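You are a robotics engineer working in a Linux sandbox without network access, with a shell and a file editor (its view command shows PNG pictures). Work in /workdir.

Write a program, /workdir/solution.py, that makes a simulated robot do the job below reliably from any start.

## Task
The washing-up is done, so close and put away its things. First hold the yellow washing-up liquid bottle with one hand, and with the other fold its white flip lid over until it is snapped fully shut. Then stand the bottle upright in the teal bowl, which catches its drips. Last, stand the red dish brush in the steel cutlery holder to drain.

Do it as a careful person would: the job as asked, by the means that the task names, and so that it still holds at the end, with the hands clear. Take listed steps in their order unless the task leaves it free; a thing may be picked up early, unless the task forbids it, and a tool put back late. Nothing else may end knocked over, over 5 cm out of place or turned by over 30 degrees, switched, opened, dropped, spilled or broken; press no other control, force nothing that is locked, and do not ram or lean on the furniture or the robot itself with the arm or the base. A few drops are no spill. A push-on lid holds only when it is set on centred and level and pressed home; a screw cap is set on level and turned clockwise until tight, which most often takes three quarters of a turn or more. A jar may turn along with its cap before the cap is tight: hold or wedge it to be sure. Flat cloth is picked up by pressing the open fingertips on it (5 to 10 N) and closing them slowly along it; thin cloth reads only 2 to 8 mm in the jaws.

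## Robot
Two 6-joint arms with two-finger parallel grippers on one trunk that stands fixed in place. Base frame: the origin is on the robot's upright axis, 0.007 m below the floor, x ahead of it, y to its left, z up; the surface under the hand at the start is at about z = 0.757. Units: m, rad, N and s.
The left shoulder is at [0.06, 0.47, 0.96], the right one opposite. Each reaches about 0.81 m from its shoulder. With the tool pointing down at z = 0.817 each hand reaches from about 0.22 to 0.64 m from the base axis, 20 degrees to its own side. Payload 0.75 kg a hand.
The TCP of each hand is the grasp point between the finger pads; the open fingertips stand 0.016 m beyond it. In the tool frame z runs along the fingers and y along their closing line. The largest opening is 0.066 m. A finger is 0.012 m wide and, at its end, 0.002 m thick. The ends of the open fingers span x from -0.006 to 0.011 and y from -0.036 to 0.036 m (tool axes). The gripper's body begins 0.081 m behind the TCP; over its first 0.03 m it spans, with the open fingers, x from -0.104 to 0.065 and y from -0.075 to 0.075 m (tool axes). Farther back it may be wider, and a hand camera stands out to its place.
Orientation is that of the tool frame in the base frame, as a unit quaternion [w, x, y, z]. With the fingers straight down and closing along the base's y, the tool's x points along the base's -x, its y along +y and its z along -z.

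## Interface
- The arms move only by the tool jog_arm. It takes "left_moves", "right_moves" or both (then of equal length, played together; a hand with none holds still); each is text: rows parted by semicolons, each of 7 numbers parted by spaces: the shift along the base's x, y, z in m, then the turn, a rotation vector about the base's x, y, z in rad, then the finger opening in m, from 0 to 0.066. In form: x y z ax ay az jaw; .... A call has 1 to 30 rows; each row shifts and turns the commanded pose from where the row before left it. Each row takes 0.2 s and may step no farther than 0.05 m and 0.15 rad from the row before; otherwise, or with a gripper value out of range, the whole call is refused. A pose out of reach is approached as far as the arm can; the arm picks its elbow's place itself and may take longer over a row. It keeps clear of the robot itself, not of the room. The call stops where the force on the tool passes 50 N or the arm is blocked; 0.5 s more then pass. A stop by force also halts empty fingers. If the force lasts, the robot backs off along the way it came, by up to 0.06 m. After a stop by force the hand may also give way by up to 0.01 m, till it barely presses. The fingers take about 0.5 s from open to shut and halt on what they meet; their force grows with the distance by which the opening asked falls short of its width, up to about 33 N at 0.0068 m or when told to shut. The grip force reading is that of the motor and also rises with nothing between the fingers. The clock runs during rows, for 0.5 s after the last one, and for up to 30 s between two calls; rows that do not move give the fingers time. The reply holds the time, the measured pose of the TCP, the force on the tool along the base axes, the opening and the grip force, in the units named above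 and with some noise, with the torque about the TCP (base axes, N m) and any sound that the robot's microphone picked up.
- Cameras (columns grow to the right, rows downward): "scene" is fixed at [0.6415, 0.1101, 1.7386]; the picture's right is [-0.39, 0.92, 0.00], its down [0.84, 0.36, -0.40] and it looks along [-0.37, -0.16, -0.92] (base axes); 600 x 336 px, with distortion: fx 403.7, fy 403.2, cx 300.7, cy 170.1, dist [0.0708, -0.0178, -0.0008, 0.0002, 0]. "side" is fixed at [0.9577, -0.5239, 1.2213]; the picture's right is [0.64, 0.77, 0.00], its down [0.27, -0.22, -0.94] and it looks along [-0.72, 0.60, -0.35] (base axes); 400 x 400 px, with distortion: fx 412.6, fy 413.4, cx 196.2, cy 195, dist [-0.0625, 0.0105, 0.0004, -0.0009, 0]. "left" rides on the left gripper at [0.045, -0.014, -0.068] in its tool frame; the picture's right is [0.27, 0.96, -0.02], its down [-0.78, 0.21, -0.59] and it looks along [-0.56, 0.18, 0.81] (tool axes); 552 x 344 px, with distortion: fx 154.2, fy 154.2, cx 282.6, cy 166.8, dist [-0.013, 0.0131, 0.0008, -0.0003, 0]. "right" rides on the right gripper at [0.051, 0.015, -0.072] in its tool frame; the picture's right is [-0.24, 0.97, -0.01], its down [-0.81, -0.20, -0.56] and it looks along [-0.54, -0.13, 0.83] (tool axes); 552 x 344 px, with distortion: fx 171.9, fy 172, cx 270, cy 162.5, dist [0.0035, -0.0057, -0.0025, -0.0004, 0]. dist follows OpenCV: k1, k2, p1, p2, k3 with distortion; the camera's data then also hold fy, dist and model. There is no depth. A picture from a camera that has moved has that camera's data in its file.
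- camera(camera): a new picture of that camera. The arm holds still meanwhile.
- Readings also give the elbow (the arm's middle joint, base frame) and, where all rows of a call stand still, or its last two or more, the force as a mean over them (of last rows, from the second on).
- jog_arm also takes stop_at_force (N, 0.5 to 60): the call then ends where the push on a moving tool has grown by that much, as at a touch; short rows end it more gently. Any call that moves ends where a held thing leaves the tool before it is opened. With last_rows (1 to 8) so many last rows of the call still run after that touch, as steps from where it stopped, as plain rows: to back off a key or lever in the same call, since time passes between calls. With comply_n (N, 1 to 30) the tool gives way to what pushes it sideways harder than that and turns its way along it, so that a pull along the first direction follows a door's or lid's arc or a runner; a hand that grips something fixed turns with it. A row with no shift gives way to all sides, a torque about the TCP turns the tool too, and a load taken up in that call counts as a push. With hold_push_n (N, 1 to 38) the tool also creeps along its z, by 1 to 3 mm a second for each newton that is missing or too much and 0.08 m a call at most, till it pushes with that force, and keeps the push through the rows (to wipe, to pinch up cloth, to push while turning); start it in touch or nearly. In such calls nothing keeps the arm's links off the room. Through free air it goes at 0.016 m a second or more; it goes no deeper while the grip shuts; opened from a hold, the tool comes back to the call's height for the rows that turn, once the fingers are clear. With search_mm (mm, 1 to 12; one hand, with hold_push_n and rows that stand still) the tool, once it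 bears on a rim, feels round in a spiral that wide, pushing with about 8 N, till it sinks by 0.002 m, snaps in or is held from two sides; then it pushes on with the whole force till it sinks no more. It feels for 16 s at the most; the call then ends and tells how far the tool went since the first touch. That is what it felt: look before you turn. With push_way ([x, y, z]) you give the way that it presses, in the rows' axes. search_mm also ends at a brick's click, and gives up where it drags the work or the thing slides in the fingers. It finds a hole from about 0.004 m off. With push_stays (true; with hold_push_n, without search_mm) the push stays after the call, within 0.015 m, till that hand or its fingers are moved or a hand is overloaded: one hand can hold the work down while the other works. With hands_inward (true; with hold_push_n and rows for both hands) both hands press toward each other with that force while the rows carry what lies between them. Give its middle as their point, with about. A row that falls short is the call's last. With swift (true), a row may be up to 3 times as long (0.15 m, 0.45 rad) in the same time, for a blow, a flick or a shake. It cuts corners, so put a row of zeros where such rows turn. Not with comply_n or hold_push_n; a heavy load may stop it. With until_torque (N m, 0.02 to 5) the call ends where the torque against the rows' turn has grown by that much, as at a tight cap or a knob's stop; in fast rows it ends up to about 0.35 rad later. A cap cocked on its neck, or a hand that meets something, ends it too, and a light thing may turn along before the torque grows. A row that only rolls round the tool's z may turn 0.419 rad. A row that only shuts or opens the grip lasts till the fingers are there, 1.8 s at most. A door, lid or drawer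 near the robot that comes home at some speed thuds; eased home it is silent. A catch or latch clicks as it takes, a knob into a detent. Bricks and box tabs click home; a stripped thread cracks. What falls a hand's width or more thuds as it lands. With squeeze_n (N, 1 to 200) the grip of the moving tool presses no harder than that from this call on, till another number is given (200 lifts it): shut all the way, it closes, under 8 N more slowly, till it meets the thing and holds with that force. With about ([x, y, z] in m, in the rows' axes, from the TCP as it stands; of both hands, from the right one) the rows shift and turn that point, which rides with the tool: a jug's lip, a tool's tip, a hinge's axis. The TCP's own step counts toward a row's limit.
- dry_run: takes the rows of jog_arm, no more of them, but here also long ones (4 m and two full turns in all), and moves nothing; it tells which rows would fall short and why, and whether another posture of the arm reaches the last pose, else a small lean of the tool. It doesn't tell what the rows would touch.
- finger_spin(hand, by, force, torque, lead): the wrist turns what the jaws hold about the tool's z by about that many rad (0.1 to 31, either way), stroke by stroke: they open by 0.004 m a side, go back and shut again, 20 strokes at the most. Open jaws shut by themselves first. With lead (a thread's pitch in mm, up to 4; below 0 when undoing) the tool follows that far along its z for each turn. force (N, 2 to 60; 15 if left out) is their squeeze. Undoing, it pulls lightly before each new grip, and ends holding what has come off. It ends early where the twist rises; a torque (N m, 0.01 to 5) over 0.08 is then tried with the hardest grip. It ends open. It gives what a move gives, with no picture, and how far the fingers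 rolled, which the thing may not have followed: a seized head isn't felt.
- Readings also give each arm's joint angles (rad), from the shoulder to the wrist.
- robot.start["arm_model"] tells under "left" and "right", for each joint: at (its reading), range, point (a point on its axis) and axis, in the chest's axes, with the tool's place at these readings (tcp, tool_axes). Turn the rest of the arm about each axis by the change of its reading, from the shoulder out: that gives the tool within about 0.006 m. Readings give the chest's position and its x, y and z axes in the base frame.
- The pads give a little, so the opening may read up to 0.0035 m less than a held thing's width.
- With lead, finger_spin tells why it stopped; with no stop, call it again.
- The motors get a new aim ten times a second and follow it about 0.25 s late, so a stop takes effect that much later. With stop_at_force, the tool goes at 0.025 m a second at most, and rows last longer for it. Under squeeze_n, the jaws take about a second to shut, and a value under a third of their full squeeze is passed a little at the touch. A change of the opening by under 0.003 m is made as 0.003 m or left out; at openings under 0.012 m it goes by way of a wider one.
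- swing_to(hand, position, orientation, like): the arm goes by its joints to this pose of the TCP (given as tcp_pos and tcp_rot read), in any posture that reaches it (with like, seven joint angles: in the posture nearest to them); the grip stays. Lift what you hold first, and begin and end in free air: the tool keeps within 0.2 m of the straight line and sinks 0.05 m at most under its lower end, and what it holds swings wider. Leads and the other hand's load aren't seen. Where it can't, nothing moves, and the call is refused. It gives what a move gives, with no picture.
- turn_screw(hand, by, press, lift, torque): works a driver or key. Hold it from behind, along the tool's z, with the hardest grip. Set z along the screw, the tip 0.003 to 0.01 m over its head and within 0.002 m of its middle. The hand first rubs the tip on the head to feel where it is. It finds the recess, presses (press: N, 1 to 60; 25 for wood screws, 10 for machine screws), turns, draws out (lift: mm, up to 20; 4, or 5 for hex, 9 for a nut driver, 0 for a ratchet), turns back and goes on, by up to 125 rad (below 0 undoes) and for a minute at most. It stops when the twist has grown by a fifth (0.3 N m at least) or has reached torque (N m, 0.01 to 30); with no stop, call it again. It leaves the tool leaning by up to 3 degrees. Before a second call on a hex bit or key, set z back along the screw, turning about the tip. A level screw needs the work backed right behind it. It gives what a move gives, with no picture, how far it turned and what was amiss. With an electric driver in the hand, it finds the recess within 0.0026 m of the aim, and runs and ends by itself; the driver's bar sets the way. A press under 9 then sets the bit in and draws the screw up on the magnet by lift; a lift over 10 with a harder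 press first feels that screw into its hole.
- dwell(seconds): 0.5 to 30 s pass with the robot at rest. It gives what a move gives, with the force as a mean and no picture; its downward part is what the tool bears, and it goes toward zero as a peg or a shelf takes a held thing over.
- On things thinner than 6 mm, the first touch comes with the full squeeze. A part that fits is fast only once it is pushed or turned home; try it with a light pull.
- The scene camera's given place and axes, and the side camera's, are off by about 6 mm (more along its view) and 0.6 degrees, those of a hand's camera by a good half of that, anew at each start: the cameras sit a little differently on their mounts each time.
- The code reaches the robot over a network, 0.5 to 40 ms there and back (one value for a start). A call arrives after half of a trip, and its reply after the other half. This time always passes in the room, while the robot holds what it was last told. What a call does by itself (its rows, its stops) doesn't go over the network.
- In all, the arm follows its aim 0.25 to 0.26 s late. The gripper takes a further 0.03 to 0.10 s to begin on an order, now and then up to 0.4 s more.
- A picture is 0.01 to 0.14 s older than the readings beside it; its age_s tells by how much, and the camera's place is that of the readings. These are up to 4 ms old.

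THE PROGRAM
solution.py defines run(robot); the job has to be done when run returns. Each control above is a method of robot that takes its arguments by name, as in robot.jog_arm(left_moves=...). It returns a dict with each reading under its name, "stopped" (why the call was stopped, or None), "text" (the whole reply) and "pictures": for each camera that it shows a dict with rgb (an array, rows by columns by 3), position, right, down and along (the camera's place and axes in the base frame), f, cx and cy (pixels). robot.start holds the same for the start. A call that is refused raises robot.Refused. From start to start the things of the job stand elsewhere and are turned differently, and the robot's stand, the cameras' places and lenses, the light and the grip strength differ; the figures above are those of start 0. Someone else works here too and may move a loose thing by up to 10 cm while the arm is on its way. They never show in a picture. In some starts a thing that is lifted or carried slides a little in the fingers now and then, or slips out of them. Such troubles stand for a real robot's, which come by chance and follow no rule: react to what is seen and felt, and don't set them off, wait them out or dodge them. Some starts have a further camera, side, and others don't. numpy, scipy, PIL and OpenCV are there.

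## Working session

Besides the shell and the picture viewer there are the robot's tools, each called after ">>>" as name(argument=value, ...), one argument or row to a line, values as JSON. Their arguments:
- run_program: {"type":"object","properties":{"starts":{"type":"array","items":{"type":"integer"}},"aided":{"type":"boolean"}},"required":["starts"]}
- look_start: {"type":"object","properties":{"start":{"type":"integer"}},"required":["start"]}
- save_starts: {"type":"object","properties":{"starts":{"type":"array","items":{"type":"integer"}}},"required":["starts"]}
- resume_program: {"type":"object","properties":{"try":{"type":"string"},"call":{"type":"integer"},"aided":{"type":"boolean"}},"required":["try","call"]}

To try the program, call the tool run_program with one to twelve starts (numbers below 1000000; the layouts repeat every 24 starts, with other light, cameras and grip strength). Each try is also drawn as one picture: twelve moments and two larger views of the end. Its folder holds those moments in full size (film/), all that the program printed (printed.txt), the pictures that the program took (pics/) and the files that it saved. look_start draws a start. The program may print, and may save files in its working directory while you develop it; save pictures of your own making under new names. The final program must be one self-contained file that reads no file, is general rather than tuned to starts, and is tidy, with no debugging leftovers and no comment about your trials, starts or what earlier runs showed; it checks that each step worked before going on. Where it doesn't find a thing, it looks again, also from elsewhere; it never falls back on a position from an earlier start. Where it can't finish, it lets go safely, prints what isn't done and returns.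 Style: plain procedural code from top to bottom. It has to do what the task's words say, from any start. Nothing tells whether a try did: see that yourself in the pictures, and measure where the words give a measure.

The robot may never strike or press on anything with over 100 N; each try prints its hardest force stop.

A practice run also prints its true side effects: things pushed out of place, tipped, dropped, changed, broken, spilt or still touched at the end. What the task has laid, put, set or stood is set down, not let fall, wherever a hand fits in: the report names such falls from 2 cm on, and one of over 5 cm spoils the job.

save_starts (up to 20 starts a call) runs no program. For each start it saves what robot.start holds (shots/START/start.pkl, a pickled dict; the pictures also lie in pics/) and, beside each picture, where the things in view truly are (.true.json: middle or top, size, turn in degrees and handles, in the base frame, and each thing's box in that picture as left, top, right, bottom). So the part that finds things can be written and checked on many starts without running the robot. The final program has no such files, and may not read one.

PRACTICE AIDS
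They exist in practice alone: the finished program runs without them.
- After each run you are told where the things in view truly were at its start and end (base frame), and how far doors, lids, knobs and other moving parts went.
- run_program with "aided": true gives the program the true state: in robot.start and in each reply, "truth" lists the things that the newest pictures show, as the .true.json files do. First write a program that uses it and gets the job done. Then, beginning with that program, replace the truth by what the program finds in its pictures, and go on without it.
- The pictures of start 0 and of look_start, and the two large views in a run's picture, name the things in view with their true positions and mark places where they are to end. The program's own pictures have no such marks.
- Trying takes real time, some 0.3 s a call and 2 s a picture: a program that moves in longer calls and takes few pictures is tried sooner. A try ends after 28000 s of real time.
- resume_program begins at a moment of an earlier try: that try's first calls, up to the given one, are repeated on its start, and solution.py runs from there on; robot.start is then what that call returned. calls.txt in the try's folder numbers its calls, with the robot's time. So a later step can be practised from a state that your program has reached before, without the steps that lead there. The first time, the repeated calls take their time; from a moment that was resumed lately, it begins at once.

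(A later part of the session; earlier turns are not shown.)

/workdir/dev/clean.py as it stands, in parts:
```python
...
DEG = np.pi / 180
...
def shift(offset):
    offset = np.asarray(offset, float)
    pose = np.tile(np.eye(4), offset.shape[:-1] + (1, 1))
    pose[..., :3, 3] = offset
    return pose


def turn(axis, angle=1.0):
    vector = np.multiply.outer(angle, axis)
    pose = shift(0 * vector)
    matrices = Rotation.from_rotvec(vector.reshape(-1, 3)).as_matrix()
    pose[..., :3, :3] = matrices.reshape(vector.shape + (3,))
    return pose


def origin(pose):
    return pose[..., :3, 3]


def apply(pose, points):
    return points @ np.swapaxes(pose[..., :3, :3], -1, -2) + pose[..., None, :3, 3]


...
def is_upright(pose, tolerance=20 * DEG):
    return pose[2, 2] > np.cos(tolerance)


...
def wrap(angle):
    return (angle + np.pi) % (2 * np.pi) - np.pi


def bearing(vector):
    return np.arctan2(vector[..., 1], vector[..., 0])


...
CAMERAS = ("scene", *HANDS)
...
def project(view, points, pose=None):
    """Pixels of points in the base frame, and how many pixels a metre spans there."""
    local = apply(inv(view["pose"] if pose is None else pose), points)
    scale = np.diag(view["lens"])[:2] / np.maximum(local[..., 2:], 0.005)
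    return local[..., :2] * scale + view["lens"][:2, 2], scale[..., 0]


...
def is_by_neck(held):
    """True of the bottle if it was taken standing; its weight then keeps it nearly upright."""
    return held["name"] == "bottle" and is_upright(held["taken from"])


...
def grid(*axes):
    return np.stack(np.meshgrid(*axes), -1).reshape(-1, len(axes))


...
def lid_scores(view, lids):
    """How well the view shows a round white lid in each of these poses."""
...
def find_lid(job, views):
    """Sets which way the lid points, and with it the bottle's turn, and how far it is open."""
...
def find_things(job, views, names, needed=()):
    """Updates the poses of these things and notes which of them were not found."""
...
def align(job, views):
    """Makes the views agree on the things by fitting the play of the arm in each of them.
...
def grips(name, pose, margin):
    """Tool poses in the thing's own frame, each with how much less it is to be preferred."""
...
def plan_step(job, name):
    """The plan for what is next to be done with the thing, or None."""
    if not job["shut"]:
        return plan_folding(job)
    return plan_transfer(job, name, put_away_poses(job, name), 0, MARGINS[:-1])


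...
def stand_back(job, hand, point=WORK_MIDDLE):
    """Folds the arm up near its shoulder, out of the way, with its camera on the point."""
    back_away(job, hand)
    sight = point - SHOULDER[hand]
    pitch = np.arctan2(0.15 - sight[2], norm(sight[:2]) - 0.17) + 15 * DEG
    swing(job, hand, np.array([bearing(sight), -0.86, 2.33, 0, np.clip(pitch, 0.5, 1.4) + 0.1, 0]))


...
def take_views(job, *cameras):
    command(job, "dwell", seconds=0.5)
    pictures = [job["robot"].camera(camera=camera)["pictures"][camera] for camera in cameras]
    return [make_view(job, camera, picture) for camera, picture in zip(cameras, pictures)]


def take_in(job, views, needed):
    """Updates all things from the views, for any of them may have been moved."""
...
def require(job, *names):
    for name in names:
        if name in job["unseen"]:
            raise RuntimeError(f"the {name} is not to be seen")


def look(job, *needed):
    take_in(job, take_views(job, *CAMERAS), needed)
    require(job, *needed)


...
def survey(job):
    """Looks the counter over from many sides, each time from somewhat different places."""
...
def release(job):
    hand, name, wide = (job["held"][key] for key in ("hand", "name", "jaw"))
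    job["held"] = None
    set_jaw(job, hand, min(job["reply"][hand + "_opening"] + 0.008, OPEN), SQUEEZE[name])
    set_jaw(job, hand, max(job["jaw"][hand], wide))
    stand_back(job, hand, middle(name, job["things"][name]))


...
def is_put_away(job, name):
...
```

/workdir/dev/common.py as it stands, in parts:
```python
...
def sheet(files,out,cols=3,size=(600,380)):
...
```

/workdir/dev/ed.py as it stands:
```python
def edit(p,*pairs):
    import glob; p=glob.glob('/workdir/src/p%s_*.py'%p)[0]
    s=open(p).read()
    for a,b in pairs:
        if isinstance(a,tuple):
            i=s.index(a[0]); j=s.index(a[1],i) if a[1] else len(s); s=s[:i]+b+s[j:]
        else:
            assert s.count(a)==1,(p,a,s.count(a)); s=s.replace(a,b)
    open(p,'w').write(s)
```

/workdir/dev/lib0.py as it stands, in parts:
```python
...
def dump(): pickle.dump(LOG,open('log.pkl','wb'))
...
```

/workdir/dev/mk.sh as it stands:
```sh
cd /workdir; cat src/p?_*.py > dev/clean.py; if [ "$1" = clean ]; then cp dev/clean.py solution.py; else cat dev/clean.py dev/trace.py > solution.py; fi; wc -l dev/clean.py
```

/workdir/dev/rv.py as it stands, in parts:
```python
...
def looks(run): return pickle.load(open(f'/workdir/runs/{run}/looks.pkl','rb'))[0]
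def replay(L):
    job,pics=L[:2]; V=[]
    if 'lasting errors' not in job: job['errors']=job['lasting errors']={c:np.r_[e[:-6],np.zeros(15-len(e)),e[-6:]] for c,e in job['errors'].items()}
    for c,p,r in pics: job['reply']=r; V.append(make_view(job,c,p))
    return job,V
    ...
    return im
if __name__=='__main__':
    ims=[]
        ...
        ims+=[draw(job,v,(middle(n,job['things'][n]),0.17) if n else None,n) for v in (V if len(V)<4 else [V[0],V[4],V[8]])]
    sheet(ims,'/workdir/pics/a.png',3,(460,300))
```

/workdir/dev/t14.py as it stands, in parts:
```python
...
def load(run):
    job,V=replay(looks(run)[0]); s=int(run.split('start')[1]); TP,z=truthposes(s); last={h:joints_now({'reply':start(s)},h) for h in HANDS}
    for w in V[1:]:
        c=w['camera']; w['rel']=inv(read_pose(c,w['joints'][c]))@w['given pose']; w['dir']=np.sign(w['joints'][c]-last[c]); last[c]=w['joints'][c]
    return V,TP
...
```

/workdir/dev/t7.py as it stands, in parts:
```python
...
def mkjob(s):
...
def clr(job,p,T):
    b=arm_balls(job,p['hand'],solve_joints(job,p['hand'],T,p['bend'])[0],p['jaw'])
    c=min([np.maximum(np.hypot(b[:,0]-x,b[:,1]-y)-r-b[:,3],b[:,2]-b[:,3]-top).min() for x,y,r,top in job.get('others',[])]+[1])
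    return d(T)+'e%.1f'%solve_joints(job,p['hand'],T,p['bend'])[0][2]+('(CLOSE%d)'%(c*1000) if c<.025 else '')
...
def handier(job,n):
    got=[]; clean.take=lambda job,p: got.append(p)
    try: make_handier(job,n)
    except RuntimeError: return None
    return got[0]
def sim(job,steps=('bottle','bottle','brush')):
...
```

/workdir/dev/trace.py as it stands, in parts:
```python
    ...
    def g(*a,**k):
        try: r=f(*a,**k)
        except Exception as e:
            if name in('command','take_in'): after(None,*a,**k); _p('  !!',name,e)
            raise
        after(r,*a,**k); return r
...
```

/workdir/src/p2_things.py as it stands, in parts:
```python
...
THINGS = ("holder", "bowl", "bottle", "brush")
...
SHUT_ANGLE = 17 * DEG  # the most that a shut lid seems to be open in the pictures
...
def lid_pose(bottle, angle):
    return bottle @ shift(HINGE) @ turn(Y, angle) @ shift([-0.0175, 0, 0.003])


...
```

```bash
cd /workdir; cat runs/029_start72004/trace.txt | sed -E 's/ bow\[.*hol[^ ]* q[0-9.]*//; s/ q \[.*//; s/ q\[[^]]*\]//; s/ play.*//' | cut -c1-130 | sed -n 16,100p
```

```text
  swing 38.4 r [209,-284,1074] dq0.9
CAL 0.7454 [('bottle', 0.91), ('bowl', 0.97), ('brush', 0.95)]
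LOOK 0 38.4 bot[471,-48,835]y-64 t0 q0.92 lid 145  5.1s
  swing 49.1 r [226,-298,1077] dq0.7
  jaw l 0.066 0.066 0.1
  swing 52.9 l [407,-26,971] dq1.1
LOOK 1 53.9 bot[470,-48,835]y-64 t0 q0.99 lid 145  1.1s
  move 59.7 l 2 [435,-38,905] e [-1,1,0] r0.4 F [-8,18,5] o 0.066
LOOK 2 60.7 bot[470,-49,835]y-63 t0 q0.95 lid 140  1.1s
  move 64.4 l 1 [472,-49,898] e [1,1,-2] r0.5 F [-10,19,6] o 0.066
  move 65.2 l 1 [472,-49,898] e [0,0,2] r0.5 F [-6,15,5] o 0.066
  jaw l 0.0 0.03 10.0
  jaw r 0.0 0.0 23.2
  swing 71.7 r [510,-140,1011] dq1.0
LOOK 3 72.7 bot[470,-48,833]y-74 t0 q0.89 lid 145  1.3s
  move 78.4 r 1 [493,-136,935] e [-1,-2,-1] r0.2 F [4,2,6] o 0.0
  move 79.2 r 1 [493,-136,935] e [0,0,0] r0.4 F [-18,-8,-1] o 0.0
  move 80.3 r 1 [485,-107,934] e [-1,1,0] r0.6 F [-16,-10,1] o 0.0
  move 81.2 r 1 [482,-96,948] e [0,0,0] r0.5 F [-8,-4,-7] o 0.0
  move 82.2 r 1 [479,-86,959] e [0,1,-3] r0.3 F [-5,-3,-7] o 0.0
  move 83.1 r 1 [475,-73,965] e [-2,-1,-2] r0.6 F [-2,-2,-7] o 0.0
  move 83.8 r 1 [471,-59,964] e [2,-1,8] r0.9 F [-16,-12,-2] o 0.0
  move 84.7 r 1 [468,-48,958] e [1,1,1] r0.7 F [-5,-5,3] o 0.0
  * 85.5 jog_arm {'heard': 'click'}
  move 85.5 r 1 [466,-41,955] e [-2,0,-3] r0.6 F [-18,-13,-2] o 0.0
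  move 88.6 r 1 [495,-143,1016] e [2,0,4] r0.7 F [13,7,-2] o 0.0
LOOK 4 89.6 bot[470,-48,834]y-73 t0 q0.88 lid 0  1.2s
  swing 93.4 r [204,-282,1075] dq1.1
  jaw r 0.066 0.0658 0.1
FOLDED right b1 m0.02 c0.3 ang[91. 48.]
  jaw l 0.037 0.0369 1.1
  jaw l 0.066 0.0659 0.0
  move 100.7 l 2 [406,-30,997] e [2,-2,-8] r0.8 F [-2,3,-8] o 0.0659
  swing 103.5 l [211,269,1089] dq0.9
LOOK 5 104.5 bot[471,-50,835]y-67 t0 q0.91 lid 0  1.1s
PLAN bottle left b-1 m0.02 c0.1 [374,215,752]y-48
  swing 107.1 r [227,-298,1078] dq0.9
  jaw l 0.066 0.0659 0.2
  swing 110.9 l [406,-34,970] dq1.0
LOOK 6 111.9 bot[471,-49,835]y-67 t0 q0.98 lid 0  1.1s
  move 117.7 l 2 [435,-42,905] e [-1,2,-1] r0.5 F [-7,19,5] o 0.0659
  move 118.4 l 1 [435,-42,905] e [0,-1,-1] r0.4 F [-9,19,6] o 0.0659
LOOK 7 119.5 bot[471,-49,835]y-68 t0 q0.90 lid 0  1.1s
  move 123.2 l 1 [473,-50,898] e [0,2,-1] r0.3 F [-10,21,5] o 0.0659
  move 123.9 l 1 [473,-50,898] e [-1,-1,0] r0.2 F [-10,22,5] o 0.0659
  jaw l 0.0 0.0249 9.7
  move 132.9 l 21 [376,215,1015] e [1,-5,4] r0.9 F [7,-15,-9] o 0.0221
  swing 135.0 r [339,13,979] dq0.8
LOOK 8 136.0 bot[368,210,947]y-61 t0 q0.90 lid 0  1.1s
  move 139.9 l 9 [384,223,1031] e [1,1,3] r0.5 F [-6,15,-2] o 0.0214
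  move 144.9 l 1 [384,223,929] e [-2,1,2] r0.3 F [1,-4,0] o 0.0214
  move 145.6 l 1 [384,223,929] e [0,1,-1] r0.3 F [-7,13,3] o 0.0214
  move 146.8 l 3 [384,223,916] e [-1,-2,1] r0.5 F [-4,10,4] o 0.0214
LOOK 9 148.5 bot[369,214,840]y-39 t1 q0.89 lid 0  1.1s
  jaw l 0.029 0.0283 2.6
  jaw l 0.066 0.066 0.1
  move 155.0 l 2 [320,194,996] e [1,2,0] r0.6 F [1,4,-9] o 0.066
  swing 158.9 l [205,340,1052] dq0.7
  move 160.6 r 2 [331,-29,1040] e [2,-1,-6] r0.6 F [1,0,-10] o 0.0658
  swing 162.5 r [204,-279,1077] dq1.0
LOOK 10 163.5 bot[368,213,842]y-31 t0 q0.99 lid 0  1.2s
PLAN brush right b1 m0.008 c3.2 [444,-170,866]y-140
  swing 166.8 l [133,256,1067] dq0.8
  jaw r 0.045 0.0448 0.0
  swing 170.2 r [276,-54,901] dq0.9
LOOK 11 171.2 bot[368,213,842]y-34 t0 q0.91 lid 0  1.1s
  move 177.2 r 2 [271,-50,808] e [0,-1,0] r0.5 F [3,4,6] o 0.0448
LOOK 12 178.2 bot[368,212,842]y-31 t0 q0.96 lid 0  1.1s
  move 181.8 r 1 [264,-51,768] e [0,-2,1] r0.6 F [3,4,6] o 0.0448
  move 182.7 r 1 [264,-51,768] e [-1,0,0] r0.1 F [-8,-14,6] o 0.0448
  jaw r 0.0 0.0243 30.6
  move 195.4 r 49 [437,-148,1074] e [0,0,5] r1.4 F [-7,-16,-2] o 0.0243
  swing 197.5 l [408,47,1043] dq1.4
LOOK 13 198.6 bot[366,218,842]y-76 t0 q1.00 lid 0  1.2s
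  move 203.1 r 12 [436,-148,1072] e [-1,2,1] r0.6 F [1,2,4] o 0.0243
  move 209.4 r 1 [436,-148,927] e [-1,-5,0] r0.1 F [0,4,5] o 0.0241
  move 210.3 r 1 [436,-148,927] e [-2,0,-1] r0.1 F [-5,-14,5] o 0.0241
  move 211.3 r 1 [436,-148,927] e [1,1,1] r0.3 F [-5,-7,-1] o 0.0241
  move 212.4 r 3 [436,-148,914] e [1,2,6] r1.4 F [-5,-12,10] o 0.0241
LOOK 14 214.1 bot[403,207,842]y-125 t0 q1.00 lid 0  1.2s
  jaw r 0.032 0.0321 0.1
  jaw r 0.045 0.0451 0.0
  move 221.2 r 2 [373,-122,995] e [-1,-2,-9] r1.2 F [0,-1,-8] o 0.0451
  swing 223.6 r [235,-322,1067] dq0.9
  swing 225.7 l [199,280,1072] dq0.8
```

View /workdir/runs/029_start72004/film.png

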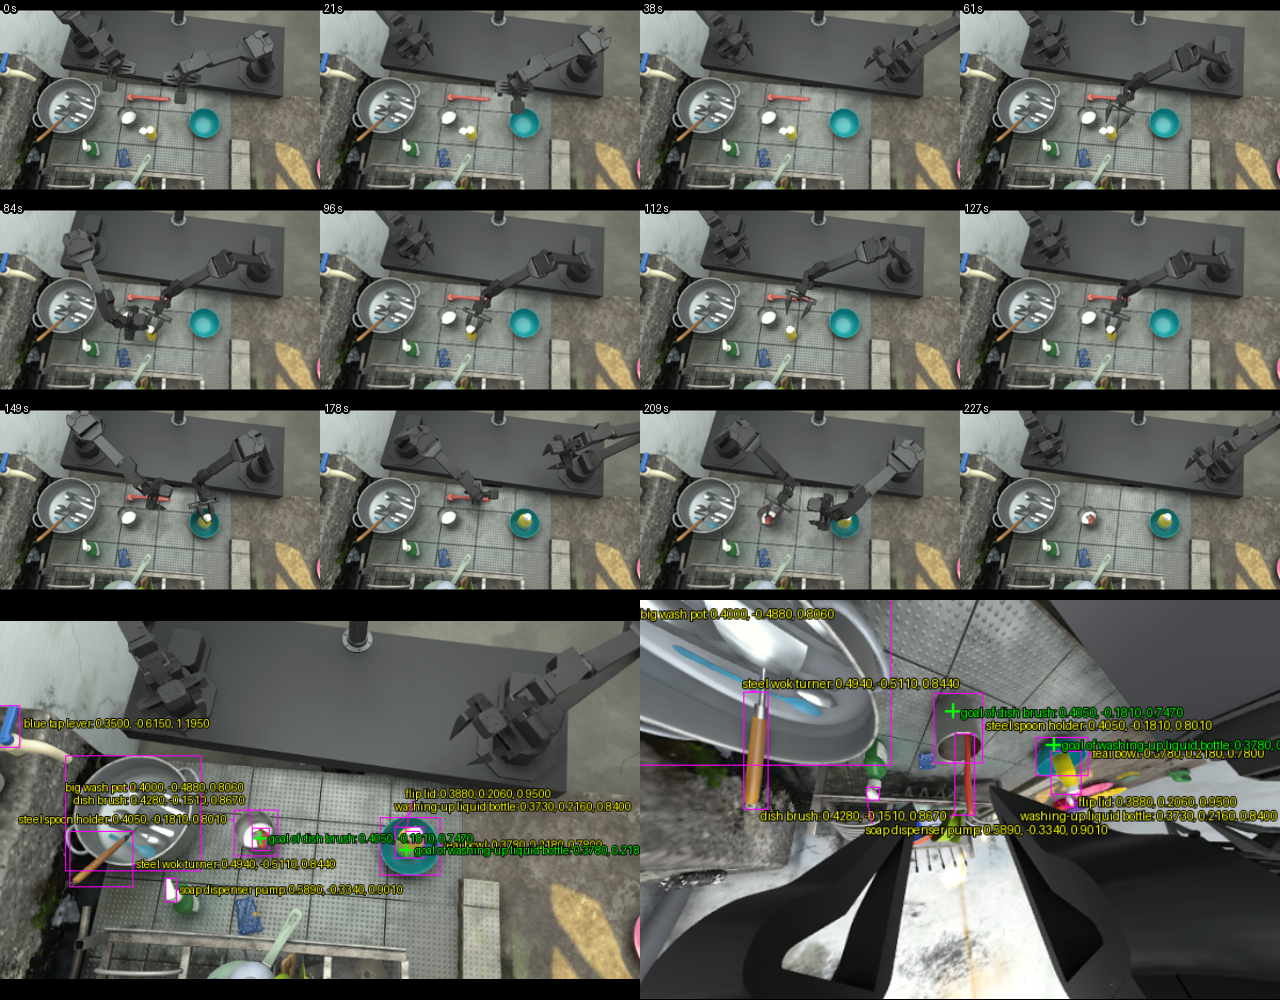

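```bash
cd /workdir/dev; cat > t43.py <<'E'
from rv import *
run=sys.argv[1]; L=looks(run); ims=[]
idx=[int(a) for a in sys.argv[2:]]
R=[]
for i in idx:
    job,V=replay(L[i]); take_in(job,V,()); R.append((i,job,V))
for c in range(3):
    for i,job,V in R:
        v=V[c]; p=apply(job['things']['bottle'],np.array([[0,0,.165]])); u,sc=project(v,p); k=100/(sc[0]*0.07); o=100-k*u[0]
        im=cv2.warpAffine(np.clip(v['rgb'],0,255).astype(np.uint8)[:,:,::-1].copy(),np.c_[np.eye(2)*k,o],(200,200),flags=cv2.INTER_CUBIC)
        if c: im=im[::-1,::-1].copy()
        cv2.putText(im,'%d %s'%(i,v['camera']),(3,14),0,0.5,(0,0,255),1); ims.append(im)
sheet(ims,'/workdir/pics/a.png',len(idx),(200,200))
E
python t43.py 029_start72004 7 8 9 10 12 13 15
```

```text
(no output)
```

View /workdir/pics/a.png

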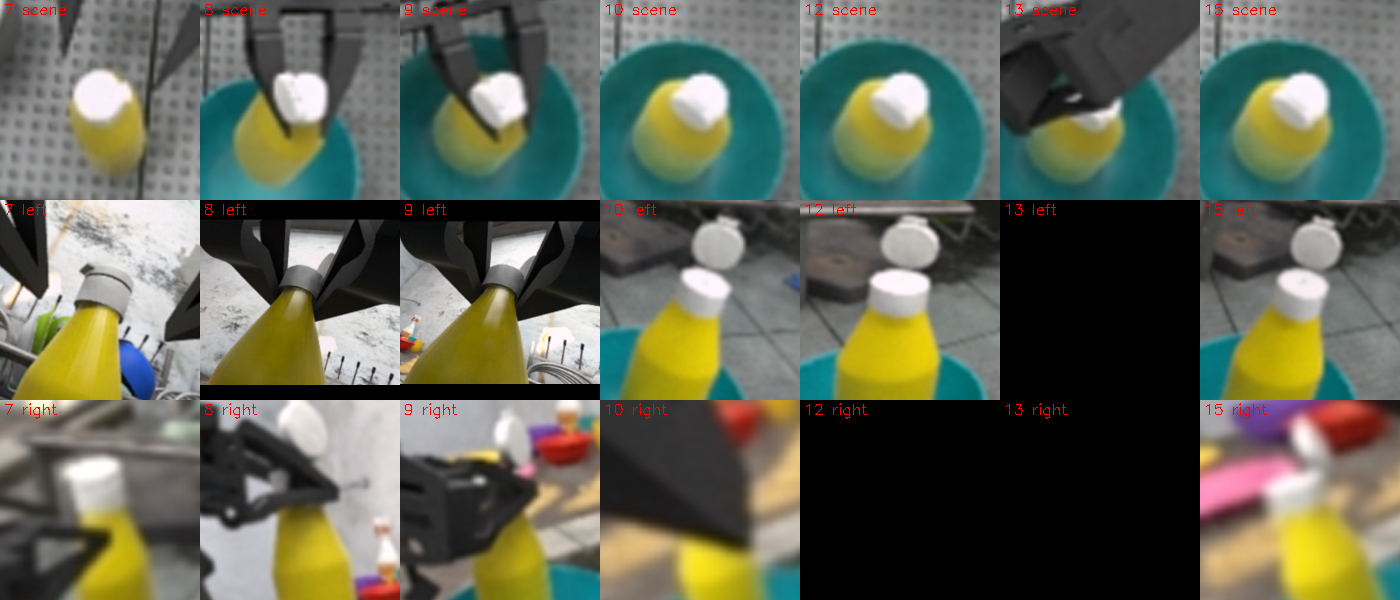

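```bash
cd /workdir/dev; cat > t44.py <<'E'
from rv import *
import glob,os
rows=[]
for d in sorted(glob.glob('/workdir/runs/02[0-9]*')+glob.glob('/workdir/runs/03*')):
    if not os.path.exists(d+'/looks.pkl'): continue
    run=os.path.basename(d)
    if len(sys.argv)>1 and not run.startswith(sys.argv[1]): continue
    try: L=looks(run)
    except Exception: continue
    H=[(i,l) for i,l in enumerate(L) if l[0]['held'] and l[0]['held']['name']=='bottle' and l[0]['shut'] and 'bowl' in l[2]]
    if len(H)<2: continue
    g0=H[0][1][0]['held']['grip']; h=H[1][1][0]['held']; g=h['grip']; o=H[0][1][1][0][2][h['hand']+'_opening']
    rows.append((g[2,3],'%s %s z %3d depth %3d tab0 %4d tab %4d pitch %2d open %.1f'%(run[:3]+run[9:].rjust(6),h['hand'][0],g[2,3]*1000,1000*g[:2,3]@g[:2,2],bearing(g0[:3,2])/DEG,bearing(g[:3,2])/DEG,-np.arcsin(g[2,2])/DEG,o*1000),abs(bearing(g0[:3,2])/DEG)))
rows.sort(); print(len(rows),np.percentile([r[0] for r in rows],[0,25,50,75,90])*1000, np.histogram([r[2] for r in rows],range(0,181,15))[0])
for r in rows[-22:]: print(r[1])
E
python t44.py; cd ..; python - <<'E'
import cv2,glob,numpy as np
fs=sorted(glob.glob('/workdir/runs/029_start72004/pics/*.png')); print(len(fs),[f.split('/')[-1] for f in fs[29:38]])
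E
```

```text
51 [150.3  153.22 154.78 156.37 158.14] [ 1  0  1  3  4  4  2  7  9  5 12  3]
029 72036 l z 155 depth   3 tab0  157 tab  148 pitch 10 open 33.1
026  2401 l z 155 depth   4 tab0 -162 tab -160 pitch 18 open 32.1
025  1204 l z 155 depth   3 tab0   67 tab   84 pitch 17 open 27.1
026  2404 l z 155 depth   4 tab0   51 tab   62 pitch 17 open 27.4
026  2410 l z 155 depth   1 tab0 -138 tab -131 pitch  8 open 32.1
026  2423 l z 156 depth   2 tab0 -157 tab -165 pitch 10 open 32.4
026  2422 l z 156 depth   4 tab0 -165 tab -159 pitch 13 open 33.3
024   208 l z 156 depth   6 tab0  124 tab  103 pitch 10 open 26.2
029 72017 l z 156 depth   3 tab0 -161 tab -158 pitch 12 open 32.4
028 48006 r z 156 depth   1 tab0 -111 tab -107 pitch 16 open 27.8
029 72011 l z 156 depth   4 tab0  -65 tab  -75 pitch  7 open 27.9
024   204 l z 157 depth   1 tab0  158 tab  157 pitch 13 open 32.1
024   215 l z 157 depth   9 tab0 -164 tab -179 pitch 13 open 31.2
025  1217 l z 157 depth   4 tab0 -147 tab -146 pitch 21 open 32.2
029 72001 l z 157 depth   6 tab0 -131 tab -111 pitch 11 open 27.7
024   195 l z 158 depth   0 tab0  122 tab  113 pitch  8 open 26.0
029 72010 l z 158 depth  10 tab0 -131 tab -102 pitch 11 open 26.4
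025  1218 r z 158 depth   3 tab0  133 tab  100 pitch  7 open 25.7
024   194 l z 159 depth   4 tab0  154 tab  154 pitch  8 open 32.3
029 72012 l z 160 depth   9 tab0  155 tab  148 pitch 10 open 28.2
024   203 l z 165 depth   6 tab0  -40 tab  -51 pitch 13 open 28.1
029 72004 l z 168 depth  12 tab0   57 tab   71 pitch  9 open 22.0
60 ['096_right.png', '102_scene.png', '103_left.png', '104_right.png', '109_scene.png', '110_left.png', '111_right.png', '120_scene.png', '121_left.png']
```

```bash
cd /workdir/dev; cat > t45.py <<'E'
from rv import *
import glob,os,copy
from multiprocessing import Pool
tw,an=grid(np.arange(-180,180,4),np.arange(0,151,5)).T*DEG
def one(d):
    run=os.path.basename(d); out=[]
    L=looks(run)
    for i,l in enumerate(L):
        j=l[0]
        if len(l[2])==4 and j['shut'] or run=='029_start72004' and i>6:
            job,V=replay(copy.deepcopy(l))
            if job['held']: job['held'].setdefault('taken from',np.eye(4))
            align(job,V); find_things(job,V,('bowl','bottle'),('bottle',))
            if 'bottle' in job['unseen']: continue
            lids=lid_pose(job['things']['bottle']@turn(Z,tw),an)
            out.append((run,i,is_put_away(job,'bottle'),is_upright(job['things']['bottle']),np.array([lid_scores(v,lids) for v in V],np.float32)))
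    return out
if __name__=='__main__':
    R=sum(Pool(2).map(one,[d for d in sorted(glob.glob('/workdir/runs/02[3-9]*')) if os.path.exists(d+'/looks.pkl')]),[])
    pickle.dump(R,open('/tmp/t45.pkl','wb')); print(len(R))
E
OMP_NUM_THREADS=1 timeout 570 python t45.py; cat > t46.py <<'E'
from t45 import *
R=pickle.load(open('/tmp/t45.pkl','rb')); rows=[]
for run,i,away,up,S in R:
    s=S.sum(0); cap=max(s[an==0].max(),0); raw=s.copy(); s=s-cap*np.interp(an/DEG,[30,70],[.5,0])-np.minimum(abs(tw)+an,1)/2
    o=np.where(an>SHUT_ANGLE,s,-9).argmax(); m=s[o]-s[an<SHUT_ANGLE].max(); w=np.where(an>50*DEG,raw,-9).argmax()
    rows.append((m,'%s %2d n%2d away%d up%d margin %.2f at %3d tw %4d | cap %.2f wide %.2f at %d %d'%(run,i,len(S),away,up,m,an[o]/DEG,tw[o]/DEG,cap,raw[w],an[w]/DEG,tw[w]/DEG),raw[w]))
rows.sort(reverse=True)
for k,r in enumerate(rows):
    if k<22 or '72004' in r[1]: print(r[1])
print(np.percentile([r[0] for r in rows],[10,50,75,90]),np.percentile([r[2] for r in rows],[10,50,75,90]))
E
python t46.py
```

```text
185
029_start72004 15 n 3 away1 up1 margin 0.83 at  80 tw -180 | cap 0.54 wide 1.54 at 80 -180
029_start72004 12 n 3 away1 up1 margin 0.44 at  59 tw    0 | cap 0.50 wide 1.20 at 59 0
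029_start72004 11 n 3 away1 up1 margin 0.43 at  70 tw    0 | cap 0.54 wide 1.21 at 59 0
029_start72004 10 n 3 away1 up1 margin 0.35 at  75 tw    0 | cap 0.66 wide 1.10 at 75 0
029_start72004  8 n 3 away0 up1 margin 0.14 at  45 tw   40 | cap 0.00 wide 0.31 at 55 44
024_start199 15 n 3 away1 up1 margin 0.07 at  20 tw   -4 | cap 1.19 wide 0.59 at 55 12
029_start72004  9 n 3 away1 up1 margin -0.08 at  90 tw   12 | cap 0.00 wide 0.20 at 90 12
029_start72004 14 n 3 away1 up1 margin -0.09 at  90 tw -176 | cap 0.00 wide 0.23 at 90 -176
024_start204 15 n 3 away1 up1 margin -0.16 at  20 tw    0 | cap 1.01 wide 0.77 at 55 0
029_start72004 13 n 3 away1 up1 margin -0.17 at  20 tw    0 | cap 0.00 wide 0.08 at 90 32
028_start48012 22 n 3 away1 up1 margin -0.18 at  20 tw    0 | cap 0.95 wide 0.70 at 55 48
029_start72008 18 n 3 away1 up1 margin -0.28 at  20 tw    4 | cap 1.21 wide 0.35 at 55 8
029_start72020 15 n 3 away1 up1 margin -0.28 at  20 tw   -4 | cap 1.29 wide 0.84 at 55 160
029_start72036 15 n 3 away1 up1 margin -0.31 at  20 tw    0 | cap 1.07 wide 0.43 at 55 -140
025_start1220 17 n 3 away1 up1 margin -0.32 at  20 tw    0 | cap 1.15 wide 0.44 at 55 148
026_start2434 13 n 3 away1 up1 margin -0.34 at  20 tw    0 | cap 2.48 wide 0.68 at 145 132
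026_start2408 17 n 3 away1 up1 margin -0.38 at  90 tw   32 | cap 0.94 wide 0.48 at 90 32
026_start2410 18 n 3 away1 up1 margin -0.44 at  20 tw    0 | cap 1.71 wide 0.34 at 55 12
024_start195 18 n 3 away1 up1 margin -0.49 at  20 tw  100 | cap 2.11 wide 0.29 at 55 116
023_start106  3 n 3 away1 up1 margin -0.49 at  20 tw -128 | cap 2.13 wide 0.63 at 55 -152
029_start72011 10 n 3 away1 up1 margin -0.50 at  70 tw   68 | cap 2.03 wide 0.85 at 70 68
029_start72010 18 n 3 away1 up1 margin -0.53 at  20 tw   -4 | cap 1.81 wide 0.41 at 55 152
029_start72004  7 n 3 away0 up1 margin -0.64 at  20 tw  116 | cap 1.80 wide 0.56 at 125 -76
029_start72004  5 n 3 away0 up1 margin -1.33 at  20 tw  112 | cap 2.91 wide 0.26 at 55 96
[-1.31 -0.96 -0.75 -0.49] [0.13 0.39 0.56 0.7 ]
```

```bash
cd /workdir/dev; python - <<'E'
from ed import edit
edit(2,("SHUT_ANGLE = 17 * DEG","SHUT_ANGLE = 22 * DEG"))
edit(4,('''def grips(name, pose, margin):
    """Tool poses in the thing's own frame, each with how much less it is to be preferred."""
''','''def grips(job, name, margin):
    """Tool poses in the thing's own frame, each with how much less it is to be preferred."""
    pose = job["things"][name]
'''),
('''        return poses, 3 * abs(pitch - 10 * DEG)
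''','''        # If the bottle slides down, a finger under the tab of the shut lid can flick it open.
        under_tab = np.interp(abs(wrap(heading)) / DEG, [0, 30, 90, 150], [0.5, 2, 2, 0])
        return poses, 3 * abs(pitch - 10 * DEG) + job["shut"] * under_tab
'''),
('grips(name, job["things"][name], margin)','grips(job, name, margin)'))
E
grep -n "len(views) > len(CAMERAS)" ../src/*; grep -n "def shut_lid" ../src/*; python - <<'E'
from ed import edit
edit(5,('''    if "bottle" not in job["unseen"] and (len(views) > len(CAMERAS) or not job["shut"]):
''','''    if "bottle" not in job["unseen"] and not (job["shut"] and job["held"]):
'''))
edit(6,('''    """Holds the bottle and folds its lid, or else moves the bottle to where that can be done."""
    require(job, "bottle")
    plan = plan_step(job, "bottle")
''','''    """Holds the bottle and folds its lid, or else moves the bottle to where that can be done.

    An open bottle is first taken out of the bowl, so that the steps keep their order.
    """
    require(job, "bottle")
    plan = None if is_put_away(job, "bottle") else plan_step(job, "bottle")
'''),
('''                release(job)
        stand_back(job, free_hand)
''','''                release(job)
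                look(job)
        stand_back(job, free_hand)
'''))
E
sh mk.sh; cat > t47.py <<'E'
from rv import *
import glob,os,copy
from multiprocessing import Pool
def one(d):
    run=os.path.basename(d); out=[]; lid=0
    for i,l in enumerate(looks(run)):
        j=l[0]
        if j['shut'] and not j['held']:
            job,V=replay(copy.deepcopy(l)); job['lid']=lid
            align(job,V); find_things(job,V,('bowl','bottle'),l[2])
            if 'bottle' in job['unseen']: continue
            y=bearing(job['things']['bottle'][:3,0]); find_lid(job,V); lid=job['lid']
            out.append((run,i,round(lid/DEG),round(wrap(bearing(job['things']['bottle'][:3,0])-y)/DEG)))
    return out
if __name__=='__main__':
    R=sum(Pool(2).map(one,[d for d in sorted(glob.glob('/workdir/runs/02[3-9]*')) if os.path.exists(d+'/looks.pkl')]),[])
    print(len(R),np.unique([r[2] for r in R],return_counts=True)); print([r for r in R if r[2]>15]); print(sum(abs(r[3])>20 for r in R),[r for r in R if abs(r[3])>20][:20])
E
OMP_NUM_THREADS=1 timeout 570 python t47.py
```

```text
../src/p5_moving.py:126:    if "bottle" not in job["unseen"] and (len(views) > len(CAMERAS) or not job["shut"]):
../src/p6_task.py:176:def shut_lid(job):
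1384 dev/clean.py
429 (array([ 0,  5, 10, 15, 20, 25, 35, 70, 75, 80]), array([187, 219,  13,   3,   1,   1,   1,   2,   1,   1]))
[('024_start194', 7, 25, 0), ('024_start199', 15, 20, -4), ('026_start2416', 7, 35, -16), ('029_start72004', 10, 75, 0), ('029_start72004', 11, 70, 0), ('029_start72004', 12, 70, 0), ('029_start72004', 15, 80, -180)]
11 [('023_start106', 0, 15, -120), ('023_start106', 9, 10, -100), ('023_start106', 18, 5, 132), ('025_start1209', 6, 10, 76), ('025_start1222', 13, 10, -100), ('026_start2411', 6, 5, 152), ('026_start2416', 6, 5, -32), ('026_start2434', 6, 5, -100), ('029_start72004', 15, 80, -180), ('029_start72010', 6, 5, -28), ('029_start72011', 6, 5, 132)]
```

```bash
cd /workdir/dev; python - <<'E'
from ed import edit
edit(5,('''    if "bottle" not in job["unseen"] and not (job["shut"] and job["held"]):
        find_lid(job, views)
        job["shut"] &= job["lid"] < SHUT_ANGLE
''','''    if not job["shut"] and "bottle" not in job["unseen"]:
        find_lid(job, views)
'''),
('''def require(job, *names):
''','''def review(job, views, needed=THINGS):
    """Takes in what a step has left behind, also whether the shut lid has sprung open again."""
    take_in(job, views, needed)
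    if job["shut"] and "bottle" not in job["unseen"]:
        find_lid(job, views)
        job["shut"] = job["lid"] < SHUT_ANGLE


def require(job, *names):
'''))
edit(6,('''                release(job)
                look(job)
''','''                release(job)
        if name == "bottle" and not job["held"]:
            review(job, take_views(job, *CAMERAS), [name])
'''),
('''            take_in(job, survey(job) if unsure else take_views(job, *CAMERAS), THINGS)
''','''            review(job, survey(job) if unsure else take_views(job, *CAMERAS))
'''))
E
sh mk.sh; cat resume.py | head -30; grep -n -E "^(11[5-9]|12[0-4]) " ../runs/029_start72004/calls.txt; cat t7.py
```

```text
1392 dev/clean.py
import sys
from rv import *
job=looks(sys.argv[1])[1][0]
open('/workdir/solution.py','a').write('''
_new_job1 = new_job
def new_job(robot):
    job = _new_job1(robot)
    job["errors"] = job["lasting errors"] = {c: np.array(e) for c, e in %r.items()}
    job["counter"], job["calibrated"] = %r, True
    job["things"] = {n: np.array(p) for n, p in %r.items()}
    job["lid"] *= not job["shut"]
    return job
''' % ({c:e.tolist() for c,e in job['lasting errors'].items()}, float(job['counter']), {n:job['things'][n].tolist() for n in ('bowl',)}))
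115:115 152.5 s jog_arm
116:116 155.0 s jog_arm
117:117 158.9 s swing_to
118:118 160.6 s jog_arm
119:119 162.5 s swing_to
120:120 163.5 s dwell
121:121 163.5 s camera
122:122 163.6 s camera
123:123 163.6 s camera
124:124 166.8 s swing_to
import sys,time
from common import *
from clean import *
np.set_printoptions(suppress=True,precision=1,linewidth=200)
N={'bottle':'washing-up liquid bottle','bowl':'bowl','brush':'dish brush','holder':'spoon holder'}
class R: pass
def mkjob(s):
    r=R(); r.start=start(s); job=new_job(r); T=truth(s); z=T[N['bowl']]['top'][2]-0.007; job['counter']=z
    job['things']={n:shift(T[N[n]].get('centre',T[N[n]].get('top'))[:2]+[z])@turn(Z,T[N[n]]['yaw']*DEG) for n in N}
    job['reply']=dict(job['reply']); O=[]
    for k,r in (('big wash pot',.142),('flask cup',.04),('tumbler',.04),('soap dispenser',.04)):
        if k in T and 'size' in T[k]:
            c=np.array(T[k]['centre']); O.append((*c[:2],r,T[k]['foot_top_z'][1]))
            if r>.1: O+=[(*(c+a*.14*turn(Z,T[k]['yaw']*DEG)[:3,1])[:2],.042,T[k]['foot_top_z'][1]) for a in(-1,1)]
    job['others']=O
    for h in HANDS: job['reply'][h+'_joint angles']=np.insert(np.array([bearing(WORK_MIDDLE-SHOULDER[h]),-.86,2.33,0,.9,0])*JOINT_SENSE[h],2,0)
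    return job
def d(T): return '%d/%d'%(bearing(T[:3,2])/DEG,-np.arcsin(np.clip(T[2,2],-1,1))/DEG)
def clr(job,p,T):
    b=arm_balls(job,p['hand'],solve_joints(job,p['hand'],T,p['bend'])[0],p['jaw'])
    c=min([np.maximum(np.hypot(b[:,0]-x,b[:,1]-y)-r-b[:,3],b[:,2]-b[:,3]-top).min() for x,y,r,top in job.get('others',[])]+[1])
    return d(T)+'e%.1f'%solve_joints(job,p['hand'],T,p['bend'])[0][2]+('(CLOSE%d)'%(c*1000) if c<.025 else '')
import clean
def handier(job,n):
    got=[]; clean.take=lambda job,p: got.append(p)
    try: make_handier(job,n)
    except RuntimeError: return None
    return got[0]
def sim(job,steps=('bottle','bottle','brush')):
    o=[]
    for n in steps:
      for k in range(3):
        P=job['things'][n]; p=plan_step(job,n)
        if p: break
        p=handier(job,n)
        if not p: break
        st=step_between(P,p['goal']); o.append('| SHIFT %s m%g %ddeg %dmm'%(p['hand'][0],p['margin'],st[5]/DEG,norm(st[:3])*1000)); job['things'][n]=p['goal']; p=None
      if not p: o.append('| NO '+n)
      elif 'push' in p: o.append('| fold %s%s %s'%(p['hand'][0],'*'*(p['margin']<.01),clr(job,p,P@p['grip'])))
      else: o.append('| %s%s %s>%s'%(p['hand'][0],'*'*(p['margin']<.01),clr(job,p,P@p['grip']),clr(job,p,p['goal']@p['grip']))); job['things'][n]=p['goal']
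      job['shut']=True; job['lid']=0
    return ' '.join(o)
if __name__=='__main__':
  for s in (range(int(sys.argv[1]),24,2) if len(sys.argv)==2 else map(int,sys.argv[1:])):
    t0=time.time(); job=mkjob(s); print(s,sim(job),'%.0fs'%(time.time()-t0))
```

```bash
cd /workdir/dev; cat > t48.py <<'E'
from t7 import *
from multiprocessing import Pool
import re
def one(s):
    job=mkjob(s); sim(job,('bottle',)); p=plan_step(job,'bottle'); o=['%2d'%s]
    if p: o.append('%s m%g b%d tab%4d c%.1f %s>%s'%(p['hand'][0],p['margin'],p['bend'],bearing(p['grip'][:3,2])/DEG,p['cost'],clr(job,p,job['things']['bottle']@p['grip']),clr(job,p,p['goal']@p['grip'])))
    else: o.append('none')
    for y in ([bearing(p['goal'][:3,0])/DEG] if p else [])+[0,120]:
        job=mkjob(s); job['lid']=85*DEG; job['things']['bottle']=shift(origin(job['things']['bowl'])+.007*Z)@turn(Z,y*DEG)
        q=handier(job,'bottle')
        if not q: o.append('STUCK'); continue
        job['things']['bottle']=q['goal']; r=sim(job,('bottle','bottle')); o.append('NO' if 'NO' in r else 'ok+%d'%r.count('SHIFT')+'C'*('CLOSE' in r))
    return ' '.join(o)
if __name__=='__main__': print('\n'.join(Pool(2).map(one,range(24),1)))
E
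OMP_NUM_THREADS=1 timeout 1500 python t48.py
```

```text
Still running in the background as job /tmp/bash_jobs.1000/27c20ee325cf (pid 10658).
```

>>> resume_program(
  try="029_start72004",
  call=119,
)

```text
start 72004: the program ran to its end; ended at 560 s after 262 calls; force stops 0; side effects: none; picture: runs/030_start72004/film.png
truly, at the start (base frame, m): washing-up liquid bottle middle [0.476, -0.044, 0.833], turned -68.0 degrees; flip lid middle [0.488, -0.075, 0.933], turned to 145.4 degrees (shut 0.0, open 150.0); bowl top [0.378, 0.218, 0.75], turned -44.0 degrees; dish brush middle [0.275, -0.101, 0.763], turned -83.0 degrees; spoon holder top [0.405, -0.181, 0.747], turned -170.0 degrees; teal bowl middle [0.378, 0.218, 0.78], turned -44.0 degrees; steel spoon holder middle [0.405, -0.181, 0.801], turned -170.0 degrees; soap dispenser pump middle [0.589, -0.334, 0.901], slid to -0.0 (shut 0.0, open 0.013); blue tap lever middle [0.35, -0.615, 1.195], turned to 0.0 degrees (shut 0.0, open 90.0)
truly, at the end (base frame, m): washing-up liquid bottle middle [0.374, 0.217, 0.84]; flip lid middle [0.374, 0.218, 0.935], turned to 0.0 degrees (shut 0.0, open 150.0); bowl top [0.378, 0.218, 0.75], turned -42.0 degrees; dish brush middle [0.407, -0.148, 0.855], turned -104.0 degrees; spoon holder top [0.405, -0.181, 0.747], turned -170.0 degrees; blue tap lever middle [0.35, -0.615, 1.195], turned to 0.0 degrees (shut 0.0, open 90.0); teal bowl middle [0.378, 0.218, 0.78], turned -42.0 degrees; steel spoon holder middle [0.405, -0.181, 0.801], turned -170.0 degrees; big wash pot middle [0.4, -0.488, 0.806], turned -140.0 degrees; steel wok turner middle [0.494, -0.511, 0.844], turned 165.0 degrees; soap dispenser pump middle [0.589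, -0.334, 0.901], slid to -0.0 (shut 0.0, open 0.013)
truly, parts that move: flip lid turns from 0 (shut) to 150 (open) degrees: 145.4 at the start, 0 to 145.4 on the way, 0 at the end; soap dispenser pump slides from 0 (shut) to 13 (open) mm: -0 at the start, -0 to -0 on the way, -0 at the end; blue tap lever turns from 0 (shut) to 90 (open) degrees: 0 at the start, 0 to 0 on the way, 0 at the end
Trouble: the arm stopped: stopped in row 7 (left hand): the held thing left the tool; the commanded pose is now the measured one
Done: shut the lid; stand the bottle in the bowl; stand the brush in the holder
```

```bash
cat /tmp/bash_jobs.1000/27c20ee325cf/stdout; cd /workdir; grep -E "LOOK|PLAN|FOLD|\*|jaw . 0.0 " runs/030_start72004/trace.txt | sed -E 's/ bow\[.*hol[^ ]* q[0-9.]*//; s/ q \[.*//; s/ q\[[^]]*\]//; s/ play.*//' | cut -c1-100 | head -40
```

```text
 0 l m0.02 b-1 tab  56 c2.2 -19/10e1.3>7/9e1.9 ok+0 ok+0 ok+0
 1 l m0.02 b-1 tab-152 c0.1 -17/10e2.0>3/10e2.4 ok+0 ok+0 ok+0
 2 l m0.02 b-1 tab 152 c0.5 -6/18e1.5>8/18e2.0 ok+0 ok+0 ok+0
 3 l m0.02 b-1 tab 128 c0.8 4/9e1.2>19/9e1.9 ok+0 ok+0 ok+0
 4 l m0.02 b-1 tab  56 c2.5 -12/18e1.2>7/18e2.3 ok+0 ok+0 ok+0
 5 l m0.02 b-1 tab-167 c0.5 -14/17e1.6>0/18e2.2 ok+0 ok+0 ok+0
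 6 r m0.02 b-1 tab 152 c0.4 2/18e2.2>8/18e1.6 ok+0 ok+0 ok+0
 7 l m0.02 b-1 tab 128 c1.2 -5/18e1.3>7/18e2.2 ok+0 ok+0 ok+0
 8 l m0.02 b-1 tab  64 c2.0 2/9e1.9>15/9e2.6 ok+0 ok+0 ok+0
 9 l m0.02 b-1 tab  72 c2.0 -9/9e1.8>12/9e2.1 ok+0 ok+0 ok+0
10 l m0.02 b-1 tab-112 c1.8 -37/9e1.3>-4/9e2.0 ok+0 ok+0 ok+0
11 l m0.02 b-1 tab -24 c1.9 18/10e1.3>24/9e2.3 ok+0 ok+0 ok+0
12 l m0.02 b-1 tab 152 c0.0 -3/10e1.4>-3/10e1.2 ok+0 ok+0 ok+0
13 l m0.02 b-1 tab-167 c0.0 0/9e2.1>12/9e2.6 ok+0 ok+0 ok+0
14 l m0.02 b-1 tab   0 c1.2 -42/9e1.4>-12/9e1.8 ok+0 ok+0 ok+0
15 l m0.02 b-1 tab-152 c0.2 -19/10e1.7>3/10e2.1 ok+0 ok+0 ok+0
16 l m0.02 b-1 tab 119 c1.0 -8/9e1.3>11/9e2.3 ok+0 ok+0 ok+0
17 l m0.02 b-1 tab-152 c0.7 -43/10e1.5>3/10e2.1 ok+0 ok+0 ok+0
18 r m0.02 b-1 tab 152 c0.2 20/9e2.1>20/10e1.2 ok+0 ok+0 ok+0
19 l m0.02 b-1 tab-120 c1.4 -30/9e1.8>0/9e2.3 ok+0 ok+0 ok+0
20 l m0.02 b-1 tab-120 c1.6 -41/9e1.8>-12/9e1.8 ok+0 ok+0 ok+0
21 r m0.02 b-1 tab 119 c1.8 29/18e1.7>35/18e1.2 ok+0 ok+0 ok+0
22 l m0.02 b-1 tab-160 c0.7 -44/10e1.2>-4/10e2.4 ok+0 ok+0 ok+0
23 l m0.02 b-1 tab-152 c0.4 -32/10e1.5>3/10e1.9 ok+0 ok+0 ok+0
LOOK 0 198.6 bot[369,211,841]y148 t0 q0.99 lid 145  6.3s
PLAN bottle left b-1 m0.02 c0.4 [414,27,744]y-105
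LOOK 1 235.3 bot[370,211,841]y-17 t0 q1.00 lid 85  1.5s
LOOK 2 243.8 bot[370,211,841]y-32 t0 q0.88 lid 85  1.4s
  jaw l 0.0 0.028 9.7
  * 253.2 jog_arm {'stopped in row 7 (left hand)': 'the held thing left the tool; the commanded pose
LOOK 3 302.7 bot[371,210,841]y-27 t0 q0.97 lid 35  6.9s
PLAN bottle left b-1 m0.02 c1.1 [414,25,744]y-105
LOOK 4 335.4 bot[372,210,841]y-42 t0 q1.00 lid 30  1.5s
LOOK 5 342.8 bot[372,210,841]y-43 t0 q0.89 lid 30  1.5s
  jaw l 0.0 0.026 9.2
LOOK 6 370.4 bot[418,22,834]y-115 t0 q0.97 lid 30  1.5s
LOOK 7 378.4 bot[419,22,834]y-129 t0 q0.99 lid 30  1.4s
LOOK 8 386.6 bot[419,22,834]y-109 t0 q0.92 lid 35  1.4s
  jaw l 0.0 0.0256 10.4
  jaw r 0.0 0.0 23.2
LOOK 9 398.8 bot[418,22,834]y-111 t0 q0.92 lid 35  1.4s
  * 411.8 jog_arm {'heard': 'click'}
LOOK 10 416.2 bot[418,22,834]y-108 t0 q0.92 lid 0  1.4s
FOLDED right b1 m0.02 c-0.4 ang[76. 48.]
LOOK 11 430.9 bot[418,22,834]y-112 t0 q0.96 lid 0  1.3s
PLAN bottle left b-1 m0.02 c1.0 [375,214,751]y-108
LOOK 12 439.2 bot[418,22,834]y-109 t0 q0.99 lid 5  1.3s
LOOK 13 447.2 bot[419,22,834]y-112 t0 q0.95 lid 5  1.3s
  jaw l 0.0 0.0288 9.2
LOOK 14 461.8 bot[375,215,946]y-99 t4 q0.90 lid 5  1.3s
LOOK 15 473.8 bot[373,212,838]y-110 t2 q1.00 lid 5  1.3s
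LOOK 16 486.4 bot[370,213,841]y-97 t0 q0.98 lid 5  1.4s
LOOK 17 492.9 bot[370,213,841]y-95 t0 q0.99 lid 5  1.3s
PLAN brush right b1 m0.008 c3.2 [445,-170,865]y-140
LOOK 18 501.0 bot[368,214,841]y-91 t0 q0.81 lid 5  1.6s
LOOK 19 511.0 bot[370,213,841]y-94 t0 q0.91 lid 5  1.3s
  jaw r 0.0 0.0243 30.1
LOOK 20 531.0 bot[398,203,841]y-130 t0 q1.00 lid 5  1.3s
LOOK 21 546.7 bot[400,203,841]y-129 t0 q1.00 lid 5  1.3s
LOOK 22 559.5 bot[370,212,841]y-131 t0 q0.97 lid 5  1.4s
```

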